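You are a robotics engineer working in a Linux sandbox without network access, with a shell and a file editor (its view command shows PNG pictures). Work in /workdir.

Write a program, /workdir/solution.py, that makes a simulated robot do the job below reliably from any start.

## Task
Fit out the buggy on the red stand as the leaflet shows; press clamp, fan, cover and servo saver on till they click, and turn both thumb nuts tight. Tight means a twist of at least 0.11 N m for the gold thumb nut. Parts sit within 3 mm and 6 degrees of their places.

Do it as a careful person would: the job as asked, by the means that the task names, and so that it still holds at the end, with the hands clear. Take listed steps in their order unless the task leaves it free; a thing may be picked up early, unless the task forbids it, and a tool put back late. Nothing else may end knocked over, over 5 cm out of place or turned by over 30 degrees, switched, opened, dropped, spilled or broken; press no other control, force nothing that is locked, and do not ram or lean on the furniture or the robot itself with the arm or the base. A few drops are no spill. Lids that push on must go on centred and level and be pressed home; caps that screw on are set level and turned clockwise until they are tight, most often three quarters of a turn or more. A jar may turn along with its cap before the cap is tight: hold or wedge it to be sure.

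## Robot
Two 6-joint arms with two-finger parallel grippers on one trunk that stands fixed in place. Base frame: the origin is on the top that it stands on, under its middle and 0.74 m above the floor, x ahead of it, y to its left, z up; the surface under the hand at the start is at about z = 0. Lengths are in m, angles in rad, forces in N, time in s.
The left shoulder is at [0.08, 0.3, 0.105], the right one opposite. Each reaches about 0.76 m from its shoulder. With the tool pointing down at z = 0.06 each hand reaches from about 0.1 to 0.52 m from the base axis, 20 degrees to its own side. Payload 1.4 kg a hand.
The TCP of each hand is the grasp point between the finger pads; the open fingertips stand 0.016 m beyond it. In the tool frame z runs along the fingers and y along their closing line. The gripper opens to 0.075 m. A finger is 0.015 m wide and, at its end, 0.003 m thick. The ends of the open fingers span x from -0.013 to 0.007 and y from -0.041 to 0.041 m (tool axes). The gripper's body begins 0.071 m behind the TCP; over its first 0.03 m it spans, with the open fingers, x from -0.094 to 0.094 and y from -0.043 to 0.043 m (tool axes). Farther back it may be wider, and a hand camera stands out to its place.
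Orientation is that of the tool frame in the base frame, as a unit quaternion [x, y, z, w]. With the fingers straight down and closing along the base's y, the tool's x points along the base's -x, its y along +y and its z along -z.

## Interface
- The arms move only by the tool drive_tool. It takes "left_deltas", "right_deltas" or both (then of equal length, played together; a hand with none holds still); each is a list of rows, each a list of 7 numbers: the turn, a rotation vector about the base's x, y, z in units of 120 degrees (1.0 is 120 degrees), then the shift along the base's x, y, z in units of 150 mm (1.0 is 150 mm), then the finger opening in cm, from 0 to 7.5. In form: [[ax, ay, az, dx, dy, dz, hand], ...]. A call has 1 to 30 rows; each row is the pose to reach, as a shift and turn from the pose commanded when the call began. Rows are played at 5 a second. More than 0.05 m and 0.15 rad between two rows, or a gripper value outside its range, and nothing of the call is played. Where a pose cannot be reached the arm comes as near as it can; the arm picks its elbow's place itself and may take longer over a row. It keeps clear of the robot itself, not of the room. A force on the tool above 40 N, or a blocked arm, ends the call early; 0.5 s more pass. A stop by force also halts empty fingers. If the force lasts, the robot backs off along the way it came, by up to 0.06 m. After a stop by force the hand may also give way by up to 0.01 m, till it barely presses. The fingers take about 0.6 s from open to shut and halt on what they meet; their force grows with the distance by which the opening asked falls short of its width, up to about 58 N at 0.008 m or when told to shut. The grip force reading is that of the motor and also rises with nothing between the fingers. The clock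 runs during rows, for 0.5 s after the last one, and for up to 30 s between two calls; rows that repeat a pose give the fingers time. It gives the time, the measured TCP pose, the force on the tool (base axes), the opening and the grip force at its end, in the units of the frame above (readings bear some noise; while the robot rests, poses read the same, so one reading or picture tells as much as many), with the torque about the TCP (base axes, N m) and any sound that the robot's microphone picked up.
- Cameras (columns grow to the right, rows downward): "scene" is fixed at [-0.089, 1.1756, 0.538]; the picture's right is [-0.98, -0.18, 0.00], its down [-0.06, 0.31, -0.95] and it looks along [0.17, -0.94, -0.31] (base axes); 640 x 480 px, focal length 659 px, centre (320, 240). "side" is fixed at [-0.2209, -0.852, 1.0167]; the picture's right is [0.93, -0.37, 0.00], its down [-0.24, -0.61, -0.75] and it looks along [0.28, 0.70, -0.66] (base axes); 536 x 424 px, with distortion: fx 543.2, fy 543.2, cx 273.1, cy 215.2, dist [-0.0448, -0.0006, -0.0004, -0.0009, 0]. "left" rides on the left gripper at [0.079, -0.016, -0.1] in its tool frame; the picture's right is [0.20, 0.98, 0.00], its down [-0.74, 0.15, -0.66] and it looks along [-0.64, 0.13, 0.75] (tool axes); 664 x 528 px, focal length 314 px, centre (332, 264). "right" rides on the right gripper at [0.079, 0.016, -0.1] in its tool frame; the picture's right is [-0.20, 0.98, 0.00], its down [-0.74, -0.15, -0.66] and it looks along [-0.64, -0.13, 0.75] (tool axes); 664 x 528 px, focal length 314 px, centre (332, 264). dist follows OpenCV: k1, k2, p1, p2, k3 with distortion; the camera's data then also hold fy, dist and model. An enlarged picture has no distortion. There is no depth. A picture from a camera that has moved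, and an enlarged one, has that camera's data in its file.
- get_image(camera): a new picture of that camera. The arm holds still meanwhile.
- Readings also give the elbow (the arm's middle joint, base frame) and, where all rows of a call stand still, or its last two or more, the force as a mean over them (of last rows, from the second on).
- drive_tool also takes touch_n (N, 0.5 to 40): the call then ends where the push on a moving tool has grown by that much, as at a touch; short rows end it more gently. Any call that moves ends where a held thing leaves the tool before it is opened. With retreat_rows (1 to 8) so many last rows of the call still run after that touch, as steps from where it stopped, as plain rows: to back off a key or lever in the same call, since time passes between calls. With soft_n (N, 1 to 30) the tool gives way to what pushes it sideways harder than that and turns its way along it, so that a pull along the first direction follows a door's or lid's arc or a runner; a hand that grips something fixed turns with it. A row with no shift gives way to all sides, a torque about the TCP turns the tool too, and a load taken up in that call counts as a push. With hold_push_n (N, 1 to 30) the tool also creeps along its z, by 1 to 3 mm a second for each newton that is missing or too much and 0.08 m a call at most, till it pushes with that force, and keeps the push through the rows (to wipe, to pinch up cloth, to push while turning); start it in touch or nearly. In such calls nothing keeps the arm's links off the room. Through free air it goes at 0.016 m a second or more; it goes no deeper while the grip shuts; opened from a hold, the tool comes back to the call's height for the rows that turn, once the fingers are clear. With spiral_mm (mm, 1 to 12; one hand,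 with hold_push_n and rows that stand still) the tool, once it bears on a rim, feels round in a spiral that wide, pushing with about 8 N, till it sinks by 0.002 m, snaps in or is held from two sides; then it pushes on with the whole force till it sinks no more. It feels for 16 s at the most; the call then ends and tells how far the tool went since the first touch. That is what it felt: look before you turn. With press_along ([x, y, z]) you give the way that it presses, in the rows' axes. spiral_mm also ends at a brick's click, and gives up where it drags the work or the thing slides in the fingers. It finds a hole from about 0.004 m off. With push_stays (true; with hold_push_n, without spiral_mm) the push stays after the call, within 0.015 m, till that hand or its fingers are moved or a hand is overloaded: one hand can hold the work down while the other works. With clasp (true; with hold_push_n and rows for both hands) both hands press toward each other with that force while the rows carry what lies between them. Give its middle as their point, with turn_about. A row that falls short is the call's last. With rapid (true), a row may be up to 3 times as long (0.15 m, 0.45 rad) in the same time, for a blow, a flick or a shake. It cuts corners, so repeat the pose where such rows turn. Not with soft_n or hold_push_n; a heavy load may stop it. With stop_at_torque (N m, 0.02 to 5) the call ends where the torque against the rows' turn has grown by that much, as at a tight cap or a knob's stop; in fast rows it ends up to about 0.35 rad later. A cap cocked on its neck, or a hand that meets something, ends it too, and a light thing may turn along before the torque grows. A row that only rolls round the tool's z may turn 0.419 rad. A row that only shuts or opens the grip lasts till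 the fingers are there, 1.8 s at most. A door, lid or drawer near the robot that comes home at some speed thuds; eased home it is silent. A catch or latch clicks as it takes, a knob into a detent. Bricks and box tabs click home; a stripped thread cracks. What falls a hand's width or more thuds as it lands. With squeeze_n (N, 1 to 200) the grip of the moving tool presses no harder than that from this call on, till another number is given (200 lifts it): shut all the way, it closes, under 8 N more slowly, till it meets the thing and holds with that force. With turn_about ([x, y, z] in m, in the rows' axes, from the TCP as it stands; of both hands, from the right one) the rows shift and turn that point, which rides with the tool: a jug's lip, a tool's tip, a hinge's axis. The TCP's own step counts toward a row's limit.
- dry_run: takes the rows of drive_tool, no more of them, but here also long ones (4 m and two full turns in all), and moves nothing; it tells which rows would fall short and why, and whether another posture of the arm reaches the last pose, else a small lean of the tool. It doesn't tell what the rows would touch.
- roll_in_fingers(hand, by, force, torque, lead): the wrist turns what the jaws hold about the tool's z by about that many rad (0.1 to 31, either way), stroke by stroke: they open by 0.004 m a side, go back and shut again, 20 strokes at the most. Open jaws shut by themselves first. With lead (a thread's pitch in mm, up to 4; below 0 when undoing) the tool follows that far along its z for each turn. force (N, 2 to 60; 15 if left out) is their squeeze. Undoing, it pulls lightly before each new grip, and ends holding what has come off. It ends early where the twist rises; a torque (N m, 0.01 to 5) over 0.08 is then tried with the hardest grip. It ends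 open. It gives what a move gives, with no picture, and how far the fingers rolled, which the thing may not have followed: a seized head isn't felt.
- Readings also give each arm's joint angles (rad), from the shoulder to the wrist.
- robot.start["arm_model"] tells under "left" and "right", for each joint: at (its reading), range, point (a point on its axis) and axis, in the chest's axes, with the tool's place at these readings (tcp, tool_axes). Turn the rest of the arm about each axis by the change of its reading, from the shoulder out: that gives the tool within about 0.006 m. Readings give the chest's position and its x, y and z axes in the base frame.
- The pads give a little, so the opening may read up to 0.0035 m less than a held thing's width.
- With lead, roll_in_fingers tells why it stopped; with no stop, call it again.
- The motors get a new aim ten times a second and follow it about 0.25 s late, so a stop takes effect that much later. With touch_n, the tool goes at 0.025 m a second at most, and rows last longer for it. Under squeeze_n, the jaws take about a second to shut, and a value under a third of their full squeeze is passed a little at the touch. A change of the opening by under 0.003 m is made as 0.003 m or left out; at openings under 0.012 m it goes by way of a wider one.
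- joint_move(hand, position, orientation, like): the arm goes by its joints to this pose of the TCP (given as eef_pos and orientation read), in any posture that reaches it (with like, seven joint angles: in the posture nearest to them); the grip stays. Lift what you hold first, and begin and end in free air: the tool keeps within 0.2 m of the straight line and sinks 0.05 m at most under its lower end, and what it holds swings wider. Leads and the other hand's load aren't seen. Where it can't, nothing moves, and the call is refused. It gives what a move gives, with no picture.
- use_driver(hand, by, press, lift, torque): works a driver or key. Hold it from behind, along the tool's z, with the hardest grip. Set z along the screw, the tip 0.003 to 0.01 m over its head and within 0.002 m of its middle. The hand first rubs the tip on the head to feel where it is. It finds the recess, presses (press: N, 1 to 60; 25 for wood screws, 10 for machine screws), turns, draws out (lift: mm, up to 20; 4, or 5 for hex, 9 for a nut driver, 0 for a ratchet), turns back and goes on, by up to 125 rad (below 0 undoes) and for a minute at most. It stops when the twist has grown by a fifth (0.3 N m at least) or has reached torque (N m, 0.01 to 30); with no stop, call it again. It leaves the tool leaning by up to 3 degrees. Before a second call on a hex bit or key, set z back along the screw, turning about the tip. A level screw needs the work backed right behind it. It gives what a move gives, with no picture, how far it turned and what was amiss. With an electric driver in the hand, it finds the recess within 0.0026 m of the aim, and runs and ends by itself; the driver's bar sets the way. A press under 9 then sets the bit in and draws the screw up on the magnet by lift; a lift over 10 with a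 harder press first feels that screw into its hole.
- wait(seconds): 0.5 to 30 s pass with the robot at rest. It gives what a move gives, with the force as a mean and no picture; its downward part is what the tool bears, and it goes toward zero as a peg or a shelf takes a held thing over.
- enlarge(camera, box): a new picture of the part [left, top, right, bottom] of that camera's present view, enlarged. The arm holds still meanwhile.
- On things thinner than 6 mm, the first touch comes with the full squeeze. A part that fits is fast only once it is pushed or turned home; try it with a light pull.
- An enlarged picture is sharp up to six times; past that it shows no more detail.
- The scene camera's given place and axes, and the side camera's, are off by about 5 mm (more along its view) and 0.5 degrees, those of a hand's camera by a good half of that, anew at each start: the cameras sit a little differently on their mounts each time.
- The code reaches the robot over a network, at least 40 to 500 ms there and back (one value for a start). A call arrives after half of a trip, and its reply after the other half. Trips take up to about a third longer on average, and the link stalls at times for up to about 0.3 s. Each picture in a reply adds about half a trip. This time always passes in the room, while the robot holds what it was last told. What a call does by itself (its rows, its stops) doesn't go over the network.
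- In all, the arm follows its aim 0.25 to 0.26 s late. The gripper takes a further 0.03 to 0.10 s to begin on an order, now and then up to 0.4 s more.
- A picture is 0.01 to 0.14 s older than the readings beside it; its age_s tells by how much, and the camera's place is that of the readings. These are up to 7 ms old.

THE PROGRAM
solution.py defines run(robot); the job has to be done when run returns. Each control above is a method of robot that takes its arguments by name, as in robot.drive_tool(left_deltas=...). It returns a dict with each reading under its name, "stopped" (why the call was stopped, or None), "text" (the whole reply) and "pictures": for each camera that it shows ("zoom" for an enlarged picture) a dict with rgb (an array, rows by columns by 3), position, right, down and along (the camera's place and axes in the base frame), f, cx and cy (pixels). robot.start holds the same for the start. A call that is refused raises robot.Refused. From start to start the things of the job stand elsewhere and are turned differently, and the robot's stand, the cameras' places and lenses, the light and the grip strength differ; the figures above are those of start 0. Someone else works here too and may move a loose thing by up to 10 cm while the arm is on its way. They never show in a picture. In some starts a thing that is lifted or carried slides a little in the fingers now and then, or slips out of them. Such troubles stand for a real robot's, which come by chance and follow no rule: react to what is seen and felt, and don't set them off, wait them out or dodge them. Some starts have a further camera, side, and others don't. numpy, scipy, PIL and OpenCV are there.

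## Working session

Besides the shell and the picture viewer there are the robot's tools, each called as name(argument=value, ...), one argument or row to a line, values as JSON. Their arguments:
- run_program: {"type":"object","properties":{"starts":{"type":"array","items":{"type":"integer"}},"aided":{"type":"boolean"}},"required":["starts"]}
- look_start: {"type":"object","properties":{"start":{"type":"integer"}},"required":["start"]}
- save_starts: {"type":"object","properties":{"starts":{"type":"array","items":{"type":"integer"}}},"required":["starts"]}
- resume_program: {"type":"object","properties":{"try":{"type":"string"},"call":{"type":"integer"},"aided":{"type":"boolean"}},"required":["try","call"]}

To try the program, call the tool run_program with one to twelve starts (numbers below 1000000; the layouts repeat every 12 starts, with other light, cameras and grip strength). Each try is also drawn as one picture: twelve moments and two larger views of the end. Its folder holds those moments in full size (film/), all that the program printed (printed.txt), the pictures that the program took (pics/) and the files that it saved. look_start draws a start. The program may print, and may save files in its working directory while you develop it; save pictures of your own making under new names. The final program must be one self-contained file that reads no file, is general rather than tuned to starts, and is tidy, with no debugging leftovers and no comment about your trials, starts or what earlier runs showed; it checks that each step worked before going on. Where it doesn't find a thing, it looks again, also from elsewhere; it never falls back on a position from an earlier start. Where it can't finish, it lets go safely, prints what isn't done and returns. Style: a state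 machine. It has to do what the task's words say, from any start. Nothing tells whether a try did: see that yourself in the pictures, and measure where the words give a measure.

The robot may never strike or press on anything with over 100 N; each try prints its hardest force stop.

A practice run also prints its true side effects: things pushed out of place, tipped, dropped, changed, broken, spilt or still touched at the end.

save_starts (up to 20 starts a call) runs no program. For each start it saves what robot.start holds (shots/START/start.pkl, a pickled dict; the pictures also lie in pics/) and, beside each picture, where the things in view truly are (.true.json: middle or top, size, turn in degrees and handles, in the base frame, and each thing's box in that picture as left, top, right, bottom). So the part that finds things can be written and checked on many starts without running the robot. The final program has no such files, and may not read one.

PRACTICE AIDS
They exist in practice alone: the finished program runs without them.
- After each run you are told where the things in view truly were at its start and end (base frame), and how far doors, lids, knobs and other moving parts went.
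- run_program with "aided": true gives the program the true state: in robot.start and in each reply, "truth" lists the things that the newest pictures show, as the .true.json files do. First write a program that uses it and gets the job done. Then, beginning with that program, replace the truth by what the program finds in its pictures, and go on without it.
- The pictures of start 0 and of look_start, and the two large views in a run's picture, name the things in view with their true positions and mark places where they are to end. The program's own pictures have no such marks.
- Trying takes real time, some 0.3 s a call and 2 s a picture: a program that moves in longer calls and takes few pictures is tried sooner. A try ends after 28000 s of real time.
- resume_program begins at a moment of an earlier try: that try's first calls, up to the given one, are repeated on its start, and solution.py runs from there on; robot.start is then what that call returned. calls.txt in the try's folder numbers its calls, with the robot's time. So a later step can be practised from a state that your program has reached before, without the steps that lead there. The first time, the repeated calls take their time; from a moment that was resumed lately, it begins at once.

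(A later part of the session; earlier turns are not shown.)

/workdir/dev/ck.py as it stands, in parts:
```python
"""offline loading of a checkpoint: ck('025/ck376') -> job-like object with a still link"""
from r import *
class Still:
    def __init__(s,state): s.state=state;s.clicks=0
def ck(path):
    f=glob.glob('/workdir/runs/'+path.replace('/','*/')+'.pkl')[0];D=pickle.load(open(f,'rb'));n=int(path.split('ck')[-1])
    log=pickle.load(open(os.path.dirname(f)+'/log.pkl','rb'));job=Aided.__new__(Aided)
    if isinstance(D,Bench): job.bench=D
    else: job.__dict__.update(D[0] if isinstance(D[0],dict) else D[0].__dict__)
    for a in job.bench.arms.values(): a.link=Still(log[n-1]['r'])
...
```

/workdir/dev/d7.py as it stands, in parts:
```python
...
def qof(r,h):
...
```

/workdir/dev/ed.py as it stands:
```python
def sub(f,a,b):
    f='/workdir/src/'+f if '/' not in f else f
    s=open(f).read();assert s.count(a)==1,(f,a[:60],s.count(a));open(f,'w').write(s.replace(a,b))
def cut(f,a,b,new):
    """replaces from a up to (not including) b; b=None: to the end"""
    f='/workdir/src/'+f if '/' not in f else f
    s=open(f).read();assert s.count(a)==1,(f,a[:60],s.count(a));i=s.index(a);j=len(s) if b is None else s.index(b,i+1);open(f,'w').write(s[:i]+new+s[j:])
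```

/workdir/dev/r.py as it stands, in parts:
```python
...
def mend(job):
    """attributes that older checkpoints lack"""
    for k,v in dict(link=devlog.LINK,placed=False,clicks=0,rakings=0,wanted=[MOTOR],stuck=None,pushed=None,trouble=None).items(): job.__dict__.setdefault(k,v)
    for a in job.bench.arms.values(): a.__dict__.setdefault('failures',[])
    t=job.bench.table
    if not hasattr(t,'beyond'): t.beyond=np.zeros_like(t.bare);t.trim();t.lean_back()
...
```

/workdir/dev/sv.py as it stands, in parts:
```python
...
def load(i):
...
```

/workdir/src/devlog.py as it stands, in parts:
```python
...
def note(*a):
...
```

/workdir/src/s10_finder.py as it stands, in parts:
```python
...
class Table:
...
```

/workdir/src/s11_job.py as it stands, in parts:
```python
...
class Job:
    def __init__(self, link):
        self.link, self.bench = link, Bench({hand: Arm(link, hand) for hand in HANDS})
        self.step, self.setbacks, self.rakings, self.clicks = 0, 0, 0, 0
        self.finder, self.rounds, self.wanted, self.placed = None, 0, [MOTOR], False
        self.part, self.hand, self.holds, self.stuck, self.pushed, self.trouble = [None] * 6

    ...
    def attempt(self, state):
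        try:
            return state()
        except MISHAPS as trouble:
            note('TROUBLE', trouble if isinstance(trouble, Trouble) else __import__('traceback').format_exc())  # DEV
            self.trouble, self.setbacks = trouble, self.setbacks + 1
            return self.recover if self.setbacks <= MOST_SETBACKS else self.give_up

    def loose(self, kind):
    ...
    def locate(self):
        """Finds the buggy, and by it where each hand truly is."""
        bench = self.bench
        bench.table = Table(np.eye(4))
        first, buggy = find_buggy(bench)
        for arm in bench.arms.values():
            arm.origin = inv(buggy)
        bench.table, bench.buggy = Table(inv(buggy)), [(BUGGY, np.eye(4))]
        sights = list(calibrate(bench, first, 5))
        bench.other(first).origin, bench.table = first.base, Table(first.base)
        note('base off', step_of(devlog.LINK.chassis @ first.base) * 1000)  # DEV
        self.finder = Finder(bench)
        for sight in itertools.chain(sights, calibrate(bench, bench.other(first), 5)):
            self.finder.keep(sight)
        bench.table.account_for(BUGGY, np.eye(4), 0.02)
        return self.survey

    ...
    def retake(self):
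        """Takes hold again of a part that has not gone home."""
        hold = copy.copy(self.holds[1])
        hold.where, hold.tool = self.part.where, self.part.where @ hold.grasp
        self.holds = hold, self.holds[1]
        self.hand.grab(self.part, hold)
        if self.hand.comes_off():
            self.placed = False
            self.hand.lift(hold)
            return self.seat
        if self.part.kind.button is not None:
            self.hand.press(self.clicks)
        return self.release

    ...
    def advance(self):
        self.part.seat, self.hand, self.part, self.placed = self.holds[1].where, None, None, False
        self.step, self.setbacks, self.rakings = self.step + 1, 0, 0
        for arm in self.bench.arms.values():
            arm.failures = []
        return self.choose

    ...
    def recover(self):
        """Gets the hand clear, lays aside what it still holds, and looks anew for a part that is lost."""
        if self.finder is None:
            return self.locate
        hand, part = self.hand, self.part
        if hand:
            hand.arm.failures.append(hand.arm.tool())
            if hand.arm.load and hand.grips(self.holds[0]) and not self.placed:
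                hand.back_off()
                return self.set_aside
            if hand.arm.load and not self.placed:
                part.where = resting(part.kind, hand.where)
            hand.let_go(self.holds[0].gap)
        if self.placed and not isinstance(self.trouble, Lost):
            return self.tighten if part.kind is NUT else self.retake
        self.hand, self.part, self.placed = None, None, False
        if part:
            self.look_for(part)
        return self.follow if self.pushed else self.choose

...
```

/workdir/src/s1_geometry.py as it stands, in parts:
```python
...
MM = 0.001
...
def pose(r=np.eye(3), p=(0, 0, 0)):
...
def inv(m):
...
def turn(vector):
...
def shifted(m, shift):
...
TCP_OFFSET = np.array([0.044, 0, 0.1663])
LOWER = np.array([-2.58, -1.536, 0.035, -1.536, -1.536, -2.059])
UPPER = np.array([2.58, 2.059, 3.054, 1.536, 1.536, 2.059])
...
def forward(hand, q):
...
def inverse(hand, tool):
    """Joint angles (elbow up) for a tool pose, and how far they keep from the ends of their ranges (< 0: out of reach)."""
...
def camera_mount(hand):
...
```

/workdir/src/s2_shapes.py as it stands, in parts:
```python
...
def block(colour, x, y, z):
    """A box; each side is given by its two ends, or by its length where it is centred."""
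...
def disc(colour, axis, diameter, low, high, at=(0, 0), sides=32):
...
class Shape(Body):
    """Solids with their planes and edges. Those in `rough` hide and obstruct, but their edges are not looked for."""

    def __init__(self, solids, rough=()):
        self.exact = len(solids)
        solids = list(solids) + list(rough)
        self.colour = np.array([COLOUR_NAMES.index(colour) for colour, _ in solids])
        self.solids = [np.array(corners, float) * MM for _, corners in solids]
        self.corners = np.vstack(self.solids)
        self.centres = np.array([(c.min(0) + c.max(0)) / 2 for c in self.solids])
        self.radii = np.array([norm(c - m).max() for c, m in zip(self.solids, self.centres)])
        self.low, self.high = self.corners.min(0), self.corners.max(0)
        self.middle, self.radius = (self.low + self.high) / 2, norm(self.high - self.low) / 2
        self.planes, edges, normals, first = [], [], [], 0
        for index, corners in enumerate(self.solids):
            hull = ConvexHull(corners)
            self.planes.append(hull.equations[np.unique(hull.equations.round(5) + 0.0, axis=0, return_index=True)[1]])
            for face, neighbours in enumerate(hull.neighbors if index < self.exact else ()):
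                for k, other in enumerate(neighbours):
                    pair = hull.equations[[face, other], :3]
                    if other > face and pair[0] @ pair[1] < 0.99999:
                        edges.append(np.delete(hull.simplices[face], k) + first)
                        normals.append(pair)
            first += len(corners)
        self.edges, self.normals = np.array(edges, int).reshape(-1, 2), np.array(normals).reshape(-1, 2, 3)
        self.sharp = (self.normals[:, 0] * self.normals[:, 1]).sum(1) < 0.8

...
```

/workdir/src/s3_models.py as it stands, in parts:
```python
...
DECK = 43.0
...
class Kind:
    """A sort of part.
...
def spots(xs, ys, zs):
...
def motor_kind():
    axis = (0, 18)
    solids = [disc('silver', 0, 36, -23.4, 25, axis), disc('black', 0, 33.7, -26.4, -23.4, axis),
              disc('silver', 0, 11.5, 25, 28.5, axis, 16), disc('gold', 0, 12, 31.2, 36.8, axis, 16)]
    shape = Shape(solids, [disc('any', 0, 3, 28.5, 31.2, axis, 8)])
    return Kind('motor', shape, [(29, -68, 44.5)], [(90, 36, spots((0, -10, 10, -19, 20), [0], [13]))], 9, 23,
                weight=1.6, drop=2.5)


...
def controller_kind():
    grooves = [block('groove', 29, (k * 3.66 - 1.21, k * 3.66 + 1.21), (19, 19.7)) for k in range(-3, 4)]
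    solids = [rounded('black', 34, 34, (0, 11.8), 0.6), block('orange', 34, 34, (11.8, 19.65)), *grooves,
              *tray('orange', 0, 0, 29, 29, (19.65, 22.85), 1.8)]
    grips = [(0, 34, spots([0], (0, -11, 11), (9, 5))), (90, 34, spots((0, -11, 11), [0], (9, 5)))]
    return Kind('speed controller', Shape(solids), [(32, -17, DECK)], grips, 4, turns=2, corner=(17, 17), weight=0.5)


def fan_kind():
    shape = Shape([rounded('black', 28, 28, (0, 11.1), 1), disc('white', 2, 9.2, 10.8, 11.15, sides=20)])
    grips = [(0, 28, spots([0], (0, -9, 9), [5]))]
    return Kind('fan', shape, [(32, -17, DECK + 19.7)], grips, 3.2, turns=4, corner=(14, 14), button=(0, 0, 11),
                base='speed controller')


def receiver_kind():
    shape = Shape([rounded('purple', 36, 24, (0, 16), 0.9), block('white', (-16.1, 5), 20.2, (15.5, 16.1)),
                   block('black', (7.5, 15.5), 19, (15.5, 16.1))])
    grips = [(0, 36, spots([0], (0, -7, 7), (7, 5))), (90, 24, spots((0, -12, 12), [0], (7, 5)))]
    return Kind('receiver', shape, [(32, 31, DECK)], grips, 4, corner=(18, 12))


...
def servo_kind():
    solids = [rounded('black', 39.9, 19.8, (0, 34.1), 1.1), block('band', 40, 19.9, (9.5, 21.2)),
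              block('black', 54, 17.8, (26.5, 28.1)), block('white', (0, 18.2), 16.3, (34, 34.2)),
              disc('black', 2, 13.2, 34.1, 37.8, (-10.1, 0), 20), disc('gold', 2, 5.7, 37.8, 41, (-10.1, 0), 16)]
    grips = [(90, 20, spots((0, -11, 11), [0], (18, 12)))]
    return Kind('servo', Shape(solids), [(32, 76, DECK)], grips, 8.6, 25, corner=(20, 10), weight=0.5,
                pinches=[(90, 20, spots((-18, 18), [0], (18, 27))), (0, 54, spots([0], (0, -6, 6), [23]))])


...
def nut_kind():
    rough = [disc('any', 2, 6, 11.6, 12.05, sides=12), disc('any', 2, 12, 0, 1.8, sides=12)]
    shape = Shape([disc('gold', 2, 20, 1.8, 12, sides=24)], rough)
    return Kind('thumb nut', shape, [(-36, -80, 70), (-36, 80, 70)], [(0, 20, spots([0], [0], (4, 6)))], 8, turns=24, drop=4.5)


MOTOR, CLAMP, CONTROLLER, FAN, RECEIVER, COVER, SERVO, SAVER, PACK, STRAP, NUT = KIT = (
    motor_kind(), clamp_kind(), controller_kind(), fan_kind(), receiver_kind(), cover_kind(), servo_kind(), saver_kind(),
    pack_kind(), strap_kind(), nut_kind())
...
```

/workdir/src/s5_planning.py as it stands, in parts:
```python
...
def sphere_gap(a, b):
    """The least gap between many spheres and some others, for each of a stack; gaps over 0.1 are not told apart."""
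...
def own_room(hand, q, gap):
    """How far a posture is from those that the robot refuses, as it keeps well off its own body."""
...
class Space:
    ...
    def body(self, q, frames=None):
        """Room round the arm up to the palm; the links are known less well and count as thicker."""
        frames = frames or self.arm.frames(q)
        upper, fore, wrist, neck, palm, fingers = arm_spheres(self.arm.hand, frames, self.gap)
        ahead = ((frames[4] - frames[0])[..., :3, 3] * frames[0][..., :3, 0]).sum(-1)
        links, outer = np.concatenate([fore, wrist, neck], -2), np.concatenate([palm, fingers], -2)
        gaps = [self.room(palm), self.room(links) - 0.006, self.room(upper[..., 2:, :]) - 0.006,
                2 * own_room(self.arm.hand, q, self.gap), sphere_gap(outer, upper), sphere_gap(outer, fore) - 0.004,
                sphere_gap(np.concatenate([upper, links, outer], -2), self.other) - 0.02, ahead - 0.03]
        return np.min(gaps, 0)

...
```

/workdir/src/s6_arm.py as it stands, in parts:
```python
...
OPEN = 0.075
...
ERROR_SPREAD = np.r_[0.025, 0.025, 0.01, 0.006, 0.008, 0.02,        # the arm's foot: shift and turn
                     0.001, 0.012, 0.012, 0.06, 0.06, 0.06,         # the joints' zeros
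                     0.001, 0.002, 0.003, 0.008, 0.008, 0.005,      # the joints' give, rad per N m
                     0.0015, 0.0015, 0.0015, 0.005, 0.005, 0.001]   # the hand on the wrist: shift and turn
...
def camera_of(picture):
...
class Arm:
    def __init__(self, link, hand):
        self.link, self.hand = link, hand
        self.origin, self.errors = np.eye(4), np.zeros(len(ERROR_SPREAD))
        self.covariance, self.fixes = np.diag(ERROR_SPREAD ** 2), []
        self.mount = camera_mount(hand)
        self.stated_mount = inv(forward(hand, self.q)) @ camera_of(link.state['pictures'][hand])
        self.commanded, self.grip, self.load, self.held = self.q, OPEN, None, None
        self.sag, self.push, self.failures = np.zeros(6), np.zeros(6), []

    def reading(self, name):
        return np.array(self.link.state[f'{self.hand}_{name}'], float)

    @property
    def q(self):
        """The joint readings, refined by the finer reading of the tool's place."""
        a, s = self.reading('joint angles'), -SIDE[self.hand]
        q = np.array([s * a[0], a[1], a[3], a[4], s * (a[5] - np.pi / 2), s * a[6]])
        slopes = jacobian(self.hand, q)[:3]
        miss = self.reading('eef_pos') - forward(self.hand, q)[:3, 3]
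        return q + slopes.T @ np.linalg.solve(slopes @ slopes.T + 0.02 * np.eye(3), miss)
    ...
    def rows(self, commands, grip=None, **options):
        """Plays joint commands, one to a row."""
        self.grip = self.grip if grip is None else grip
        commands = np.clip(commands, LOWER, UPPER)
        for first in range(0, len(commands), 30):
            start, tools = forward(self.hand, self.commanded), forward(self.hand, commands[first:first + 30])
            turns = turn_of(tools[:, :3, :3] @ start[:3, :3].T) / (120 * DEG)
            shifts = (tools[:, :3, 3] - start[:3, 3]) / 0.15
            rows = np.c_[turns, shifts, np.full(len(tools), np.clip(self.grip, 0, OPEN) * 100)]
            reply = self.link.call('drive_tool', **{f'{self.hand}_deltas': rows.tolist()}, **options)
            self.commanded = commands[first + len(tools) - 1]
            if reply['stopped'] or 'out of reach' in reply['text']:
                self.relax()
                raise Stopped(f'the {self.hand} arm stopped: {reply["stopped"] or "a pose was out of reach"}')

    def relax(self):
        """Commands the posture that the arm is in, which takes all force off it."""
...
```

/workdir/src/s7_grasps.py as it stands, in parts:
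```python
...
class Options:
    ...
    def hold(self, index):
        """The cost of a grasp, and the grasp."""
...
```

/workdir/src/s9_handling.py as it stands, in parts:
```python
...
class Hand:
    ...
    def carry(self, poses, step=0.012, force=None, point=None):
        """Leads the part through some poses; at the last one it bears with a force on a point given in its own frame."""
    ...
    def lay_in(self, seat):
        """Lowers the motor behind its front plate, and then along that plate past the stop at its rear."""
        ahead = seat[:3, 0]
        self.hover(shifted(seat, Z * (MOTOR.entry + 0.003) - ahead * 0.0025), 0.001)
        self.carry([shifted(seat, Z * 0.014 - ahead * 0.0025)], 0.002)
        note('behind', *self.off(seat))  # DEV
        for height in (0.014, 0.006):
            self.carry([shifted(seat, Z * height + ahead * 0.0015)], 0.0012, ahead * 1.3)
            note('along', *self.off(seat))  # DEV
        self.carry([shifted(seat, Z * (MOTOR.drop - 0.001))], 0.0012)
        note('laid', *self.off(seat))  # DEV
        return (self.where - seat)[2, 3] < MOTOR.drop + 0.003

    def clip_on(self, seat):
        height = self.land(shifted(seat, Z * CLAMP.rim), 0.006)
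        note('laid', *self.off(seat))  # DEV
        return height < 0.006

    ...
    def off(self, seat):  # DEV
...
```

```bash
cd /workdir && python dev/st.py 038 037; grep -n "MOVE fan" -A42 runs/038_start52/out.txt | cut -c1-170 | head -90
```

```text
tableshift
  clamp             27 [ 0.3 -0.2 -0.5] [3.7 2.6 0.5]
  cover             16 [-0.4 -0.1 -0.1] [1.  1.2 1.2]
  fan               13 [ 0.6 -0.  -1.8] [1.3 1.7 0.7]
  motor             18 [ 0.3 -0.3 -0.4] [1.5 2.2 0.7]
  pack               9 [-0.7  0.1 -0.6] [1.3 0.5 0.5]
  receiver           9 [-0.6 -0.4 -1.4] [0.7 1.1 0.5]
  servo             13 [ 0.1 -0.1 -1.4] [1.1 1.4 0.9]
  servo saver       11 [ 0.1 -1.   0.1] [0.5 1.3 0.3]
  speed controller  16 [-0.4  0.5 -1.3] [1.6 1.4 0.8]
  strap             41 [-0.  -0.5 -0.5] [1.6 1.7 0.6]
  thumb nut         14 [ 0.  -0.1 -0.5] [0.7 1.  0.3]
table
  clamp             27 [ 0.4  0.1 -0.5] [0.9 1.1 0.5]
  cover             16 [-0.5 -0.3 -0.6] [0.8 1.  1.2]
  fan               13 [ 0.5 -0.5 -2.3] [0.7 1.4 0.7]
  motor             18 [ 0.5 -0.2 -0.3] [1.  1.1 0.7]
  pack               9 [-0.3 -0.7 -0.6] [0.7 0.7 0.5]
  receiver           9 [-0.2 -0.3 -1.4] [0.7 1.1 0.5]
  servo             13 [ 0.1 -0.2 -1.4] [0.9 1.  0.9]
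  servo saver       11 [ 0.1 -0.4  0.1] [0.6 0.9 0.3]
  speed controller  16 [-0.3  0.  -1.8] [0.9 1.1 0.8]
  strap             41 [ 0.5 -0.2 -0.5] [1.3 1.  0.6]
  thumb nut         14 [ 0.  -0.  -0.5] [0.7 1.  0.3]
hand
  clamp             12 [ 0.  -0.2 -0.7] [0.4 0.4 0.3]
  cover              9 [-0.1  0.  -0.1] [0.5 0.4 0.6]
  fan               21 [ 0.5  0.2 -2.4] [0.8 0.8 0.5]
  motor             12 [ 0.5  0.1 -1.7] [0.5 0.5 0.3]
  pack               8 [-1.  -0.2  0.3] [0.4 0.5 0.3]
  receiver          10 [ 0.1 -0.2 -0.8] [0.3 0.4 0.4]
  servo              7 [ 0.3 -0.1 -0.6] [0.4 0.3 0.3]
  servo saver       11 [-0.   0.7  0.6] [0.3 0.7 1.2]
  speed controller  11 [ 0.   0.  -1.1] [0.5 0.7 0.7]
  strap              5 [-0.3  0.3 -0.8] [0.5 0.7 0.3]
  thumb nut         12 [ 0.   0.5 -1.3] [0.7 0.7 0.3]
check
  clamp              8 [-0.   0.1 -0.7] [0.2 0.4 0.4]
  cover              5 [-0.2 -0.1 -0.1] [0.3 0.1 0.5]
  fan                7 [-0.3 -0.  -0.7] [0.5 0.6 0.6]
  motor             13 [ 0.2  0.1 -1.3] [0.4 0.3 0.6]
  pack               5 [-1.5  0.1  0.1] [0.3 0.6 0.3]
  receiver           6 [-0.2  0.  -0.6] [0.5 0.4 0.2]
  servo              5 [-0.1  0.1 -0.5] [0.5 0.4 0.2]
  servo saver        5 [-0.2  0.3  1. ] [0.3 0.5 0.6]
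  speed controller   8 [-0.1  0.1 -1.2] [0.4 0.3 0.6]
  strap              5 [ 0.1  0.1 -0.6] [0.3 0.4 0.1]
  thumb nut          8 [-0.2  0.9 -1.3] [0.4 0.4 0.3]
base
  clamp              2 [ 0.4 -0.6 -2.1] [0.2 0.2 1.6]
  cover              2 [-0.1  0.1 -0.3] [0.  0.5 0.3]
  fan                2 [ 0.5 -0.5 -1.4] [0.2 0.1 0.1]
  motor              8 [ 0.3  0.2 -1.3] [0.5 1.1 1. ]
  pack               1 [-1.1 -0.6  0.4] [0. 0. 0.]
  receiver           2 [ 0.8  0.1 -1.2] [0.2 0.4 0.1]
  servo             13 [-0.  -0.4 -1. ] [0.4 0.5 0.3]
  servo saver        2 [0.3 0.2 0.9] [0.4 0.6 0.3]
  speed controller  23 [-0.   0.2 -1.2] [0.4 0.3 0.5]
399:462 907s MOVE fan left 0 0 > 0.04 0 seat 0 tip [0 0 5.0] w 28.0
400-464 909s part fan 0.92 464 [0.3 -2.88 -2.14] [-0.3 -0.14 -0.11]
401-464 909s    truth fan at [154.0 -8.0 6.0] yaw 160.0 tilt 0 | error [0.43 -3.2 -2.64] -0.3
402-471 913s grip [0.35 -0.37 0.03] 27.0 28.0 53.1 [1 -0.1 0.2]
403-472 914s lifted 27.0 [-2.1 1.3 -0.4] [1.16 0.2 -4.0]
404-473 915s CHECKPOINT seat 3
405-475 918s load fan 0.95 333 [-0.11 0.34 -1.34] [0 -0.81 0.24]
406-478 921s load fan 0.98 332 [0.44 -0.11 -0.48] [0.14 0.69 -0.04]
407-478 921s buggy left 0.77 981 [0.39 -1.37 -0.3 -7.0 -5.8 -5.1]
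408-478 921s    truth fan at [30.0 -16.0 81.0] yaw -90.0 tilt 1 | error [1.64 0.28 -2.83] 0.13
409-478 922s part speed controller 0.84 225 [0.18 0.03 0.05] [-0 0.19 -0.11]
410-478 922s    truth speed controller at [32.0 -17.0 55.0] yaw -180.0 tilt 0 | error [0.72 0.18 -1.75] 0.32
411-487 928s rim [2.96 2.7 2.59 0.02 0.02 0.08] [-0.5 0.6 1.2]
412-488 929s dip [3.5 3.4 2.31 6.1 -6.1 -0.22] [-0.4 1 3.4]
413-489 931s slid [-1.33 -0.16 2.7 5.8 -5.6 -0.23] [-1.3 5.3 0.3]
414-490 933s level [-1.03 -1.41 1.11 -0.11 0.18 0.49] [2.8 -0.5 7.3]
415-491 933s down [1.31 0.58 0.89 0.16 -0.16 0.62] [-1.1 0.1 6.0]
416-492 934s press 9 [0.41 0.25 -0.48 0.06 -0.06 0.03] [0.5 -1.7 10.0]
417-493 935s press 15 [-0.12 0.02 -0.99 0.15 0.01 0.06] [0.4 0.3 15.3]
418-494 936s press 21 [0.37 0.44 -1.27 0.25 -0.05 -0.03] [-0.4 0.4 18.7]
419-495 937s press 27 [0.53 0.56 -1.72 0.29 -0.03 -0] [-0.1 -1.1 24.0]
420-496 938s press 33 [-0.69 1.72 -4.6 0.68 0.32 0.09] [-0.4 0 27.5]
421-497 939s press 39 [-0.72 2.22 -7.1 1.04 0.56 -0.02] [-0.8 -0.5 33.4]
422-499 941s pull [-0.91 1.3 6.3 -0.03 0.01 -0.04] [-0.7 -0.2 -1]
423-502 943s load fan 0.99 352 [0.11 -0.05 -0.15] [0.13 0.09 -0.08]
424-502 943s buggy left 0.77 984 [-0.06 -0.56 0.09 -2.56 -3.6 -7.3]
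425-502 944s    truth fan at [32.0 -16.0 80.0] yaw -90.0 tilt 2 | error [1.04 0.25 -2.55] 0.71
426-502 944s part speed controller 0.87 270 [-0.72 -0.73 0.14] [-0.08 0.15 -0.32]
427-502 944s    truth speed controller at [32.0 -18.0 55.0] yaw -180.0 tilt 0 | error [0.03 0.47 -1.61] 0
428-507 947s rim [2.18 1.94 1.03 -0.06 0.04 -0.07] [1.4 -0.2 1.7]
429-508 949s dip [1.61 1.71 2.76 5.4 -5.7 -0.11] [-0.4 0.3 3.2]
430-509 949s slid [-0.52 -1.91 2.9 5.1 -5.6 0.11] [0.6 3.5 3.1]
431-510 951s level [-0.09 -1.01 0.73 -0.04 -0.22 0.09] [2.3 1.4 8.5]
432-511 952s down [1.9 0.87 0.46 0.05 -0.25 0.34] [1.5 -0.6 7.8]
433-512 953s press 9 [0.64 0.28 -0.11 0.03 -0.15 -0.1] [1.3 -0.7 11.0]
434-513 953s press 15 [0.74 0.32 -0.65 0.12 -0.13 -0.11] [-0.4 -0.8 15.5]
435-514 954s press 21 [0.32 -0.03 -1.22 0.25 -0.16 -0.12] [-0.4 0.5 19.6]
436-515 955s press 27 [0.79 0.44 -1.68 0.27 -0.12 -0] [-0.4 -0.9 23.9]
437-516 956s press 33 [0.55 1.24 -5.0 0.69 0.17 -0.01] [-2.7 0.9 25.8]
438-517 957s press 39 [-0.13 2.09 -6.9 1 0.36 -0.02] [-0.2 -1.6 33.7]
439-519 960s pull [-0.23 0.62 5.9 0.18 0.09 0.02] [-1 0.5 -1.2]
440-522 962s load fan 0.97 355 [-0 0.01 -0.02] [0.02 0.01 0.04]
441-522 962s buggy left 0.78 942 [0.61 -0.98 0.1 -4.7 -5.0 -6.5]
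--
466:552 996s MOVE fan left 0 0 > 0.08 0 seat 0 tip [0 0 5.0] w 28.0
467-554 998s part fan 0.8 473 [0.41 2.26 -1.94] [-0.27 -0.06 1]
468-554 998s    truth fan at [150.0 17.0 6.0] yaw 160.0 tilt 0 | error [0.62 -0.06 -2.44] 0.94
469-559 1000s grip [0.6 -0.66 -0.23] 27.0 28.0 52.7 [-0.9 -0.2 1.1]
470-560 1001s lifted 27.0 [-1.4 0.5 -1.1] [0.3 0.16 -3.8]
471-561 1001s CHECKPOINT seat 3
472-563 1003s load fan 0.93 350 [-0.55 0.22 0.33] [0.44 -1.48 0.04]
473-566 1005s load fan 0.96 314 [0.06 -0.01 -0.07] [0.08 -0.26 0.33]
474-566 1005s buggy left 0.87 824 [0.89 -0.36 0.1 -1.77 -4.0 -3.7]
475-566 1005s    truth fan at [31.0 -15.0 82.0] yaw -180.0 tilt 2 | error [0.12 -1.72 -2.76] 0.07
476-566 1006s part speed controller 0.9 255 [-0.36 -0.71 0.01] [0.03 -0.03 -0.74]
477-566 1006s    truth speed controller at [32.0 -18.0 55.0] yaw -180.0 tilt 0 | error [-0.34 -0.24 -1.78] -0.68
478-574 1011s rim [4.1 -2.94 2.26 -0.25 -0.24 0.11] [1.5 -1.2 1.7]
479-575 1012s dip [3 -3.7 2.12 -6.2 -5.8 0.03] [2.6 -3.6 2.9]
480-576 1013s slid [-1.48 2.78 1.3 -5.7 -5.6 0.16] [1 -0.6 1.3]
481-577 1015s level [-0.88 2.61 -0.53 0.06 -0.1 0.2] [1 -0.7 5.6]
482-578 1016s down [-0.23 0.11 -0.29 0.15 -0.06 0.02] [-2.3 2.1 3.2]
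483-579 1016s press 9 [-0.44 -0.92 -1.03 -0.03 0.11 -0.21] [-2 2.2 6.7]
484-580 1017s press 15 [0.41 0.26 -1.53 0 0.14 0.14] [0.5 -0.8 12.9]
485-581 1018s    HEARD snap None
486-581 1018s press 21 [0.13 -1.03 -2.67 -0.09 0.04 -0.05] [-1.1 0.9 17.3]
487-587 1022s buggy left 0.87 1015 [1.11 0.92 0.42 1 1.89 0.42]
488-587 1022s part fan 0.97 248 [-0.38 0.79 0.42] [-0.32 0.05 -0.51]
489-587 1022s    truth fan at [32.0 -17.0 69.0] yaw 179.0 tilt 0 | error [-0.37 0.82 -0.38] 0.49
490-587 1022s home? 0.5 0.16 [0.38 -0.79] -0.51
491-588 1023s CHECKPOINT choose 4
492-588 1024s MOVE receiver left 0 0 > 0 0 seat 0 tip [0 0 7.0] w 36.0
493-591 1027s part receiver 0.96 858 [-1.11 0.16 -1.52] [0.36 0.24 0.29]
494-591 1027s    truth receiver at [-77.0 252.0 8.0] yaw -160.0 tilt 0 | error [0.72 -0.52 -1.52] 0.62
495-594 1028s grip [0.32 0.39 1.12] 35.1 36.0 52.6 [0 0.2 1.4]
496-595 1029s lifted 35.1 [-0.5 0.1 -0.7] [-1.08 -0.18 -1.96]
497-596 1030s CHECKPOINT seat 4
498-598 1034s load receiver 0.9 855 [-0.41 -0.07 -0.1] [0.64 -0.89 0.41]
499-601 1036s load receiver 0.91 848 [-0.16 -0.08 0.08] [0.3 -0.29 0.09]
500-601 1036s buggy left 0.79 950 [0.44 -0.18 -0.36 2.39 -0.48 -3.5]
501-601 1036s    truth receiver at [31.0 33.0 63.0] yaw 0 tilt 2 | error [0.06 -0.78 -1.33] -0.12
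502-610 1042s rim [3.2 -3.1 6.0 -0.17 -0.15 0.09] [0.6 0 5.4]
503-611 1043s dip [2.68 -2.8 6.5 -5.9 -4.5 0.17] [0.3 -1 2.6]
504-612 1044s slid [-1.99 1.57 4.1 -5.4 -4.4 -0.19] [2.4 -1.8 0.4]
505-613 1046s level [-1.98 1.24 1.35 0.23 0.35 -0.13] [1.4 0.1 4.2]
506-614 1047s down [-0.25 -0.3 1.18 0.27 0.37 -0.11] [-0.1 1.2 4.5]
507-619 1050s buggy left 0.83 1087 [0.91 1.24 0.29 1.12 -0.94 1.8]
508-619 1050s part receiver 0.98 617 [-0.44 0.22 -0.8] [-0.03 0.47 -0.11]
```

```bash
cd /workdir/dev && sed -n 14,66p ../src/s2_shapes.py; python - <<'E'
from ed import *
sub('s2_shapes.py','''    """Solids with their planes and edges. Those in `rough` hide and obstruct, but their edges are not looked for."""

    def __init__(self, solids, rough=()):''','''    """Solids with their planes and edges. Those in `rough` hide and obstruct, but their edges are not looked for.

    Dark things look a little narrower than they are, by the factor `looks`.
    """

    def __init__(self, solids, rough=(), looks=1.0):''')
sub('s2_shapes.py',"np.array(corners, float) * MM for _, corners in solids]","np.array(corners, float) * (looks, looks, 1) * MM for _, corners in solids]")
sub('s3_models.py',"Shape(solids), [(32, -17, DECK)]","Shape(solids, looks=0.991), [(32, -17, DECK)]")
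sub('s3_models.py',"disc('white', 2, 9.2, 10.8, 11.15, sides=20)])","disc('white', 2, 9.2, 10.8, 11.15, sides=20)], looks=0.985)")
sub('s3_models.py',"spots([0], (0, -9, 9), [5]))]\n    return Kind('fan'","spots([0], (0, -9, 9), [6]))]\n    return Kind('fan'")
sub('s3_models.py',"block('black', (7.5, 15.5), 19, (15.5, 16.1))])","block('black', (7.5, 15.5), 19, (15.5, 16.1))], looks=0.992)")
sub('s3_models.py',"Kind('servo', Shape(solids),","Kind('servo', Shape(solids, looks=0.993),")
sub('s3_models.py',"sides=24)], rough)","sides=24)], rough, 0.992)")
sub('s1_geometry.py',"LOWER = np.array([-2.58, -1.536, 0.035,","LOWER = np.array([-2.58, -1.536, 0.44,")
sub('s5_planning.py',"2 * own_room(self.arm.hand, q, self.gap), sphere_gap(outer, upper), sphere_gap(outer, fore) - 0.004,\n                sphere_gap(np","1.5 * (own_room(self.arm.hand, q, self.gap) - self.arm.shyness), sphere_gap(outer, upper),\n                sphere_gap(outer, fore) - 0.004, sphere_gap(np")
sub('s6_arm.py','''        self.origin, self.errors = np.eye(4), np.zeros(len(ERROR_SPREAD))
        self.covariance, self.fixes = np.diag(ERROR_SPREAD ** 2), []
        self.mount = camera_mount(hand)
        self.stated_mount = inv(forward(hand, self.q)) @ camera_of(link.state['pictures'][hand])
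        self.commanded, self.grip, self.load, self.held = self.q, OPEN, None, None
        self.sag, self.push, self.failures = np.zeros(6), np.zeros(6), []
''','''        self.stated_mount = inv(forward(hand, self.q)) @ camera_of(link.state['pictures'][hand])
        self.commanded, self.grip, self.load, self.held = self.q, OPEN, None, None
        self.sag, self.push = np.zeros(6), np.zeros(6)
        self.unlearn()
        self.take_heart()

    def unlearn(self):
        self.origin, self.errors, self.mount = np.eye(4), np.zeros(len(ERROR_SPREAD)), camera_mount(self.hand)
        self.covariance, self.fixes = np.diag(ERROR_SPREAD ** 2), []

    def take_heart(self):
        """Forgets the poses in which something has gone wrong, and keeps no farther off the robot's body than usual."""
        self.failures, self.shyness = [], 0.005
''')
sub('s6_arm.py','''                self.relax()
                raise Stopped''','''                self.shyness += 0.004 * ("robot's body" in reply['text'])
                self.relax()
                raise Stopped''')
sub('s11_job.py',"            arm.failures = []\n","            arm.take_heart()\n")
sub('s11_job.py',"self.trouble, self.setbacks = trouble, self.setbacks + 1\n","self.trouble, self.setbacks = trouble, self.setbacks + 1\n            self.unsurveyed = state if state in (self.locate, self.survey) else None\n")
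sub('s11_job.py',"self.stuck, self.pushed, self.trouble = [None] * 6","self.stuck, self.pushed, self.trouble, self.unsurveyed = [None] * 7")
sub('s11_job.py',"        if self.finder is None:\n            return self.locate\n","        if self.unsurveyed:\n            return self.unsurveyed\n")
sub('s11_job.py',"        bench.table = Table(np.eye(4))\n","        bench.table, bench.buggy = Table(np.eye(4)), []\n        for arm in bench.arms.values():\n            arm.unlearn()\n")
sub('../dev/r.py',"a.__dict__.setdefault('failures',[])","a.__dict__.setdefault('failures',[]);a.__dict__.setdefault('shyness',.005)")
sub('../dev/r.py',"trouble=None)","trouble=None,unsurveyed=None)")
E
cd ..; grep -n "MOVE motor" -A60 runs/038_start52/out.txt | cut -c1-170 | head -75
```

```text
FIELD_REACH = 0.08


def prism(colour, outline, axis, low, high):
    """A convex outline drawn out along an axis; the outline's coordinates are the other two, in their order."""
    outline = np.array(outline, float)
    return colour, np.vstack([np.insert(outline, axis, end, axis=1) for end in (low, high)])


def block(colour, x, y, z):
    """A box; each side is given by its two ends, or by its length where it is centred."""
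    x, y, z = [(-s / 2, s / 2) if np.isscalar(s) else s for s in (x, y, z)]
    return prism(colour, [(x[0], y[0]), (x[1], y[0]), (x[1], y[1]), (x[0], y[1])], 2, *z)


def rounded(colour, x, y, z, radius):
    """A box with rounded edges."""
    corners = block(colour, x, y, z)[1]
    outward = np.sign(corners - corners.mean(0))
    ways = unit(list(itertools.product((0, 1), repeat=3))[1:])
    return colour, np.vstack([corners + outward * radius * (way - 1) for way in ways])


def disc(colour, axis, diameter, low, high, at=(0, 0), sides=32):
    a = np.arange(sides) * 2 * np.pi / sides
    return prism(colour, np.c_[np.cos(a), np.sin(a)] * diameter / 2 + at, axis, low, high)


def rod(colour, start, end, diameter):
    along = unit(np.subtract(end, start))
    u = unit(np.cross(along, (0.3, 0.9, 0.2)))
    a = np.arange(14)[:, None] * np.pi / 7
    ring = (np.cos(a) * u + np.sin(a) * np.cross(along, u)) * diameter / 2
    return colour, np.vstack([ring + start, ring + end])


def ball(colour, diameter, at):
    ways = [way for way in itertools.product(range(-2, 3), repeat=3) if any(way)]
    return colour, unit(ways) * diameter / 2 + at


def tray(colour, x, y, size_x, size_y, z, wall):
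    """Four walls round a free rectangle of the given size."""
    a, b = size_x / 2, size_y / 2
    return ([block(colour, (x + s * a, x + s * (a + wall)), (y - b - wall, y + b + wall), z) for s in (-1, 1)]
            + [block(colour, (x - a, x + a), (y + s * b, y + s * (b + wall)), z) for s in (-1, 1)])


def mirrored(solids, axis=0):
    flip = np.where(np.arange(3) == axis, -1, 1)
    return solids + [(colour, corners * flip) for colour, corners in solids]


159:110 439s MOVE motor right 0.04 6.0 > 0.29 6.0 [200.0 -235.0 0] 0 tip [0 0 13.0] w 36.0
160-112 444s part motor 0.62 679 [1.3 0.97 -0.28] [0.02 -0.06 0.24]
161-112 444s    truth motor at [147.0 -69.0 18.0] yaw -165.0 tilt 0 | error [1.74 0.85 -0.28] 0.12
162-119 448s grip [0.52 1.91 -0.81] 35.1 36.0 53.1 [-0.3 -0.5 0]
163-120 449s lifted 35.1 [-4.1 -2.3 -2.2] [0.27 -0.82 1.74]
164-122 455s load motor 0.72 617 [-1.01 -0.06 -1.85] [-0.03 -0.34 0.16]
165-128 460s put down [-0.74 0.29 0.25 -0.05 0.15 0.08] [1.8 0.5 2.9]
166-132 462s CHECKPOINT choose 0
167:132 464s MOVE motor right 0 0 > 0.38 0 seat 0 tip [0 0 13.0] w 36.0
168-134 469s part motor 0.48 628 [1.28 -4.3 0.48] [-0.54 -0.31 -0.09]
169-134 469s    truth motor at [202.0 -242.0 18.0] yaw -60.0 tilt 0 | error [0.79 -0.82 0.53] -0.01
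170-141 472s grip [0.55 -0 0.03] 35.1 36.0 53.5 [-0.1 -0.3 0]
171-142 473s lifted 35.1 [-1.6 0.1 -4.2] [0.06 -1.79 -3.4]
172-143 474s CHECKPOINT seat 0
173-145 478s load motor 0.91 543 [0.82 0.02 -0.03] [-0.06 -0.73 -0.03]
174-148 481s load motor 0.9 518 [-0.1 0 0.08] [-0.03 -0.07 -0.09]
175-148 481s buggy right 0.82 1070 [0.98 -0.44 0.69 -5.3 -1.1 -5.1]
176-148 481s    truth motor at [31.0 -67.0 91.0] yaw 0 tilt 2 | error [0.16 -0.54 -2.06] 0.39
177-156 488s behind [-1.5 0.33 14.9 0.18 -0.13 0.1] [-0.6 0.4 -1.8]
178-157 489s along [2.79 -1.06 16.3 -0.12 -0.38 -0.01] [-3.4 -1.9 -2.2]
179-158 490s along [1.9 0.31 9.4 0.22 -0.25 0.21] [-0.6 -0.2 -1.5]
180-159 491s laid [-1.3 1.69 4.7 0.23 0.1 0.16] [1.2 2.1 3.9]
181-164 495s buggy right 0.8 1238 [0.78 -0.96 0.46 -6.3 0.37 -2.6]
182-164 495s part motor 0.78 415 [0.47 0.23 1.44] [-0.05 1.41 0.5]
183-164 496s part motor 0.7 440 [0.03 0.46 -6.2] [0.01 0.24 -0.06]
184-164 496s part motor 0.83 421 [-1.31 0.44 -1.89] [-0.02 -1.18 -0.24]
185-164 497s part motor 0.52 439 [3.7 0.9 -0.22] [-0.02 0.75 2.19]
186-164 497s    truth motor at [34.0 -67.0 66.0] yaw 0 tilt 5 | error [0.44 -0.58 -1.58] -0.24
187-164 497s home? 6.5 7.7 [-1.31 0.44] -0.24
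188-167 500s buggy right 0.81 1323 [0.7 -0.76 0.17 -1.16 1.28 -0.13]
189-167 500s part motor 0.85 420 [0.03 0.52 2.26] [-0.17 2.87 -0.06]
190-167 500s part motor 0.84 405 [-0.45 0.59 -6.1] [0.08 3.2 -0.08]
191-167 501s part motor 0.79 400 [-1.69 0.45 -1.1] [-0 -0.85 0.4]
192-167 501s part motor 0.62 373 [3.3 0.66 -1.73] [0.04 1.41 -0.41]
193-167 502s    truth motor at [34.0 -67.0 66.0] yaw 0 tilt 5 | error [0.52 -0.43 -1.5] -0.07
194-167 502s home? 3.8 3.2 [0.03 0.52] -0.07
195-167 502s TROUBLE the motor has not gone home
196-170 506s part motor 0.77 570 [0.08 -1.12 0.23] [-0 0.23 0.22]
197-170 506s    truth motor at [34.0 -67.0 66.0] yaw 0 tilt 5 | error [0.67 -1.53 -1.29] 0.15
198-176 510s miss [1.21 -0.04 -5.3] [-0.1 1 6.2]
199-176 510s TROUBLE the fingers do not get round the motor
200-180 513s part motor 0.79 606 [-0.95 1.43 0.26] [-0.01 0.2 0.23]
201-180 513s    truth motor at [34.0 -68.0 66.0] yaw 0 tilt 5 | error [-0.21 0.93 -1.05] 0.38
202-186 517s miss [2.46 -0.53 -4.4] [-0.4 -0.3 4.5]
203-186 517s TROUBLE the fingers do not get round the motor
204-190 522s part motor 0.8 551 [0.32 -1.29 -0.06] [-0 0.23 -0.15]
205-190 522s    truth motor at [34.0 -68.0 66.0] yaw 0 tilt 5 | error [0.17 -0.38 -1.13] 0.23
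206-197 527s grip [1.88 -0.38 -4.5] 35.1 36.0 53.1 [-1.5 0 3.7]
207-198 527s pull [-0.48 -0.53 5.7 -0.06 0.12 0.07] [-0.6 -0.9 -1.9]
208-199 529s lifted 35.1 [-3.8 -2.4 -3.2] [5.3 6.0 -4.2]
209-200 529s CHECKPOINT seat 0
210-202 531s load motor 0.91 553 [-1.91 -0 -0.14] [-0.05 -0.19 -0.06]
211-205 534s load motor 0.92 495 [-0.11 0.01 0.11] [-0.04 -0.04 -0.01]
212-205 534s buggy right 0.83 1094 [-0.21 0.66 0.99 -1.75 -3.0 0.59]
213-205 534s    truth motor at [32.0 -68.0 91.0] yaw 0 tilt 2 | error [0.77 -0.65 -2.06] 0.12
214-211 539s behind [-3.2 0.12 14.6 -0.01 -0.01 0.07] [2.1 2.3 -0.7]
215-212 540s along [3.6 0.17 15.3 0.23 -0.5 -0.02] [-3.2 -1.6 -2]
216-213 542s along [2.31 1.55 7.2 0.28 -0.36 0.09] [-1.1 -0.2 -1]
217-214 543s laid [0.46 1.93 1.08 0.35 -0.17 0.18] [1.9 1.8 -0.7]
218-219 547s buggy right 0.8 1241 [0.28 -0.71 0.19 -2.83 2.25 -1.51]
219-219 547s part motor 0.92 423 [0.74 0.69 -1.15] [0.01 -1.26 0.23]
220-219 547s part motor 0.83 431 [-0.47 0.88 -8.8] [0.17 -0.38 0.18]
221-219 548s part motor 0.67 463 [-1.97 0.98 -4.2] [0.02 -0.9 -1.13]
222-219 548s part motor 0.66 427 [1.48 0.75 -3.6] [0.03 0.25 0.18]
223-219 548s    truth motor at [34.0 -67.0 63.0] yaw 0 tilt 0 | error [-0.05 -0.3 -1.56] 0.23
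224-219 548s home? -0.46 1.39 [0.74 0.69] 0.23
225-220 549s CHECKPOINT choose 1
226-220 551s MOVE clamp right 0.16 6.0 > 0.33 6.0 [178.0 -168.3 12.9] 0 tip [0 0 3.5] w 43.8
227-222 555s part clamp 0.92 576 [2 -0.77 -0.78] [0.1 -0.31 0.18]
```

```bash
cd /workdir/dev && python - <<'E'
from ed import *
cut('s9_handling.py',"        for height in (0.014, 0.006):","    def clip_on",'''        for height, down in ((0.014, 0), (MOTOR.drop, 1)):
            self.carry([shifted(seat, Z * height + ahead * 0.0015)], 0.0012, ahead * 1.4 - Z * down)
            note('along', *self.off(seat))  # DEV
        self.carry([shifted(seat, Z * MOTOR.drop + ahead * 0.0007)], 0.0012)
        note('laid', *self.off(seat))  # DEV
        return (self.where - seat)[2, 3] < MOTOR.drop + 0.0028

''')
sub('s3_models.py',"28.5, 31.2, axis, 8)])","28.5, 31.2, axis, 8)], 0.99)")
sub('s11_job.py',"""        hold.where, hold.tool = self.part.where, self.part.where @ hold.grasp
""","""        hold.where, hold.grasp = self.part.where, shifted(hold.grasp, Z * self.part.kind.drop)
        hold.tool = hold.where @ hold.grasp
""")
E
cd ..; for s in 50 52 55; do grep -B4 "do not get round" runs/038_start$s/out.txt | cut -c1-150 | grep -v CHECKP; echo; done | grep -v "^--" | sed -n 1,60p
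```

```text
128 452s MOVE motor right 1.69 0 > 0.38 0 seat 0 tip [0 0 13.0] w 36.0
130 457s part motor 0.6 613 [0.96 1.91 -0.49] [0.1 -0.8 0.9]
130 457s    truth motor at [240.0 -243.0 18.0] yaw 6.0 tilt 0 | error [0.24 0.29 -0.42] 0.77
134 459s miss [-4.7 0.16 -4.7] [3.9 0.8 1.3]
134 459s TROUBLE the fingers do not get round the motor

167 502s TROUBLE the motor has not gone home
170 506s part motor 0.77 570 [0.08 -1.12 0.23] [-0 0.23 0.22]
170 506s    truth motor at [34.0 -67.0 66.0] yaw 0 tilt 5 | error [0.67 -1.53 -1.29] 0.15
176 510s miss [1.21 -0.04 -5.3] [-0.1 1 6.2]
176 510s TROUBLE the fingers do not get round the motor
180 513s part motor 0.79 606 [-0.95 1.43 0.26] [-0.01 0.2 0.23]
180 513s    truth motor at [34.0 -68.0 66.0] yaw 0 tilt 5 | error [-0.21 0.93 -1.05] 0.38
186 517s miss [2.46 -0.53 -4.4] [-0.4 -0.3 4.5]
186 517s TROUBLE the fingers do not get round the motor
384 790s MOVE speed controller left 5.7 36.0 > 1.58 36.0 [0 290.0 0] 0 tip [0 0 9.0] w 34.0
386 793s part speed controller 0.67 674 [0.24 0.53 -1.38] [0.17 0.37 -0.04]
386 793s    truth speed controller at [-125.0 144.0 12.0] yaw 15.0 tilt 0 | error [1.29 0.01 -1.88] -0.03
392 797s miss [-0.88 -5.6 -2.9] [-5.1 -2.5 5.0]
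392 797s TROUBLE the fingers do not get round the speed controller

160 448s TROUBLE the motor has not gone home
163 455s part motor 0.7 614 [0.51 1.55 -0.64] [-0.02 -0.72 0.1]
163 455s    truth motor at [34.0 -69.0 66.0] yaw 0 tilt 4 | error [-0.36 2.06 -0.38] 0.33
167 458s miss [1.77 0.2 -4.7] [1 0.3 5.5]
167 458s TROUBLE the fingers do not get round the motor
171 462s part motor 0.79 594 [0.4 -0.67 -0.28] [0 -0.61 -0.15]
171 462s    truth motor at [34.0 -69.0 66.0] yaw 0 tilt 4 | error [-0.15 1.38 -0.6] 0.19
175 464s miss [3.4 1.03 -3.7] [-1.6 0.5 4.3]
175 464s TROUBLE the fingers do not get round the motor
458 757s MOVE servo left 0.39 18.0 > 1.78 18.0 seat 0 tip [0 0 18.0] w 20.0
460 764s part servo 0.94 377 [0.66 -0.82 0.49] [0.13 -0.19 -0.15]
460 764s    truth servo at [134.0 322.0 21.0] yaw 2 tilt 0 | error [0.93 0.34 0.49] 0.19
466 767s miss [-4.2 1.82 -2.48] [-1 0.1 -0.4]
466 767s TROUBLE the fingers do not get round the servo
```

```bash
cd /workdir/dev && cat > tj.py <<'E'
"""tj.py run first last : trace of calls"""
from d7 import *
L=pickle.load(open(glob.glob('/workdir/runs/'+sys.argv[1]+'*')[0]+'/log.pkl','rb'));a,b=map(int,sys.argv[2:4]);cmd={}
for i,e in enumerate(L[:b]):
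    if not e: continue
    A=e['args']
    if e['name']=='joint_move': cmd[A['hand']]=pose(Rotation.from_quat(A['orientation']).as_matrix(),A['position'])
    if e['name']!='drive_tool':
        if i>=a-1: print(e['n'],e['name'])
        continue
    h='left' if 'left_deltas' in A else 'right';R=np.array(A[h+'_deltas'])
    if h not in cmd:
        p=next(x for x in L[:i][::-1]+L[i:] if x and h+'_eef_pos' in x['r'])['r'];cmd[h]=forward(h,qof(p,h))
    T=pose(turn(R[:,:3]*120*DEG)@cmd[h][:3,:3],cmd[h][:3,3]+R[:,3:6]*.15);cmd[h]=T[-1];r=e['r'];q=qof(r,h)
    if i>=a-1: print(e['n'],h[0],len(R),q.round(2),'lead',((inverse(h,T[-1])[0]-q)*1000).round(),(np.array(r[h+'_eef_pos'])*1000).round(),r[h+'_force'],round(r[h+'_opening']*1000),r['stopped'] or '')
E
python tj.py 038_start55 458 468; python tj.py 038_start50 128 136; ls ../runs/038_start50/ | head -30; ls ../runs/038_start50/pics | grep -E "^1(29|30)"
```

```text
458 wait
459 l 24 [0.68 0.95 0.64 1.34 0.16 0.65] lead [ -7.  13.  -6.   7. -11. -13.] [447. 615.  73.] [-4.4, -4.5, -0.3] 34 
460 enlarge
461 l 4 [0.68 0.9  0.85 1.16 0.16 0.64] lead [ -4. -19.   5. -10.  -8.  -5.] [449. 614.  39.] [5.2, 4.6, 0.4] 34 
462 l 3 [0.68 0.9  0.85 1.15 0.16 0.64] lead [ -4. -18.  -3.  -5.  -6.  -5.] [451. 615.  40.] [1.4, 1.4, -0.7] 34 
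463 l 3 [0.68 0.9  0.86 1.15 0.16 0.64] lead [ -4. -14.  -3.   3.   7.  -5.] [451. 614.  39.] [4.5, 3.4, 0.2] 34 
464 l 3 [0.68 0.9  0.89 1.12 0.16 0.64] lead [ -4. -17.   7. -14.   0.  -6.] [450. 614.  31.] [1.9, 1.9, 1.1] 34 
465 l 3 [0.68 0.9  0.9  1.12 0.16 0.64] lead [ -3. -15.  -2.  -9.   0.  -7.] [449. 613.  30.] [0.2, -0.4, -0.3] 34 
466 l 3 [0.68 0.89 0.88 1.11 0.16 0.64] lead [ -3. -11.  -3.   0.  -0.  -6.] [454. 616.  36.] [-1.0, 0.1, -0.4] 34 
467 l 2 [0.68 0.89 0.89 1.11 0.16 0.64] lead [ -3. -11.  -4.   1.  -0.  -6.] [454. 616.  36.] [0.4, 0.7, 0.1] 34 
468 l 8 [0.68 0.93 0.63 1.32 0.16 0.64] lead [ -4.  18. -18.  17.  -3.  -5.] [454. 616.  81.] [-4.6, -4.2, -2.1] 34 
128 wait
129 r 22 [ 0.22  0.9   0.75  1.48 -0.01  0.09] lead [  3.  27. -26.  17.  13. -10.] [ 483. -200.   67.] [-4.7, -1.3, -1.7] 50 
130 enlarge
131 r 7 [ 0.22  1.01  0.69  1.42 -0.    0.07] lead [ -4.  19. -13.  13.   7.  -6.] [ 505. -197.   31.] [-3.0, -0.2, -0.6] 50 
132 r 2 [ 0.22  1.02  0.69  1.41 -0.    0.07] lead [ -4.  12.  16. -12.  -2.  -6.] [ 505. -197.   29.] [0.1, -0.5, 1.3] 50 
133 r 3 [ 0.22  1.02  0.7   1.41 -0.01  0.07] lead [-1. 10.  1. -5. -5. -5.] [ 503. -198.   25.] [0.6, 0.6, -0.1] 50 
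134 r 3 [ 0.22  1.02  0.67  1.41 -0.    0.07] lead [  3. -13.  15.  -7.   9.   1.] [ 509. -197.   32.] [3.9, 0.8, 1.3] 50 
135 r 2 [ 0.22  1.02  0.68  1.41 -0.01  0.07] lead [  4. -13.  15.  -7.   9.   1.] [ 509. -197.   32.] [1.5, 1.1, 0.2] 50 
136 r 11 [ 0.22  0.89  0.76  1.45 -0.    0.07] lead [  3.  18. -16.  19.   8.   2.] [ 489. -200.   68.] [-3.4, -0.5, -1.3] 50 
calls.txt
ck128.pkl
ck140.pkl
ck161.pkl
ck170.pkl
ck196.pkl
ck216.pkl
ck236.pkl
ck246.pkl
ck269.pkl
ck292.pkl
ck301.pkl
ck323.pkl
ck342.pkl
ck365.pkl
ck381.pkl
ck401.pkl
ck473.pkl
ck494.pkl
ck495.pkl
ck500.pkl
ck556.pkl
ck560.pkl
ck564.pkl
ck568.pkl
ck577.pkl
ck582.pkl
ck608.pkl
ck616.pkl
ck634.pkl
129_left.json
129_left.png
130_zoom.json
130_zoom.png
```

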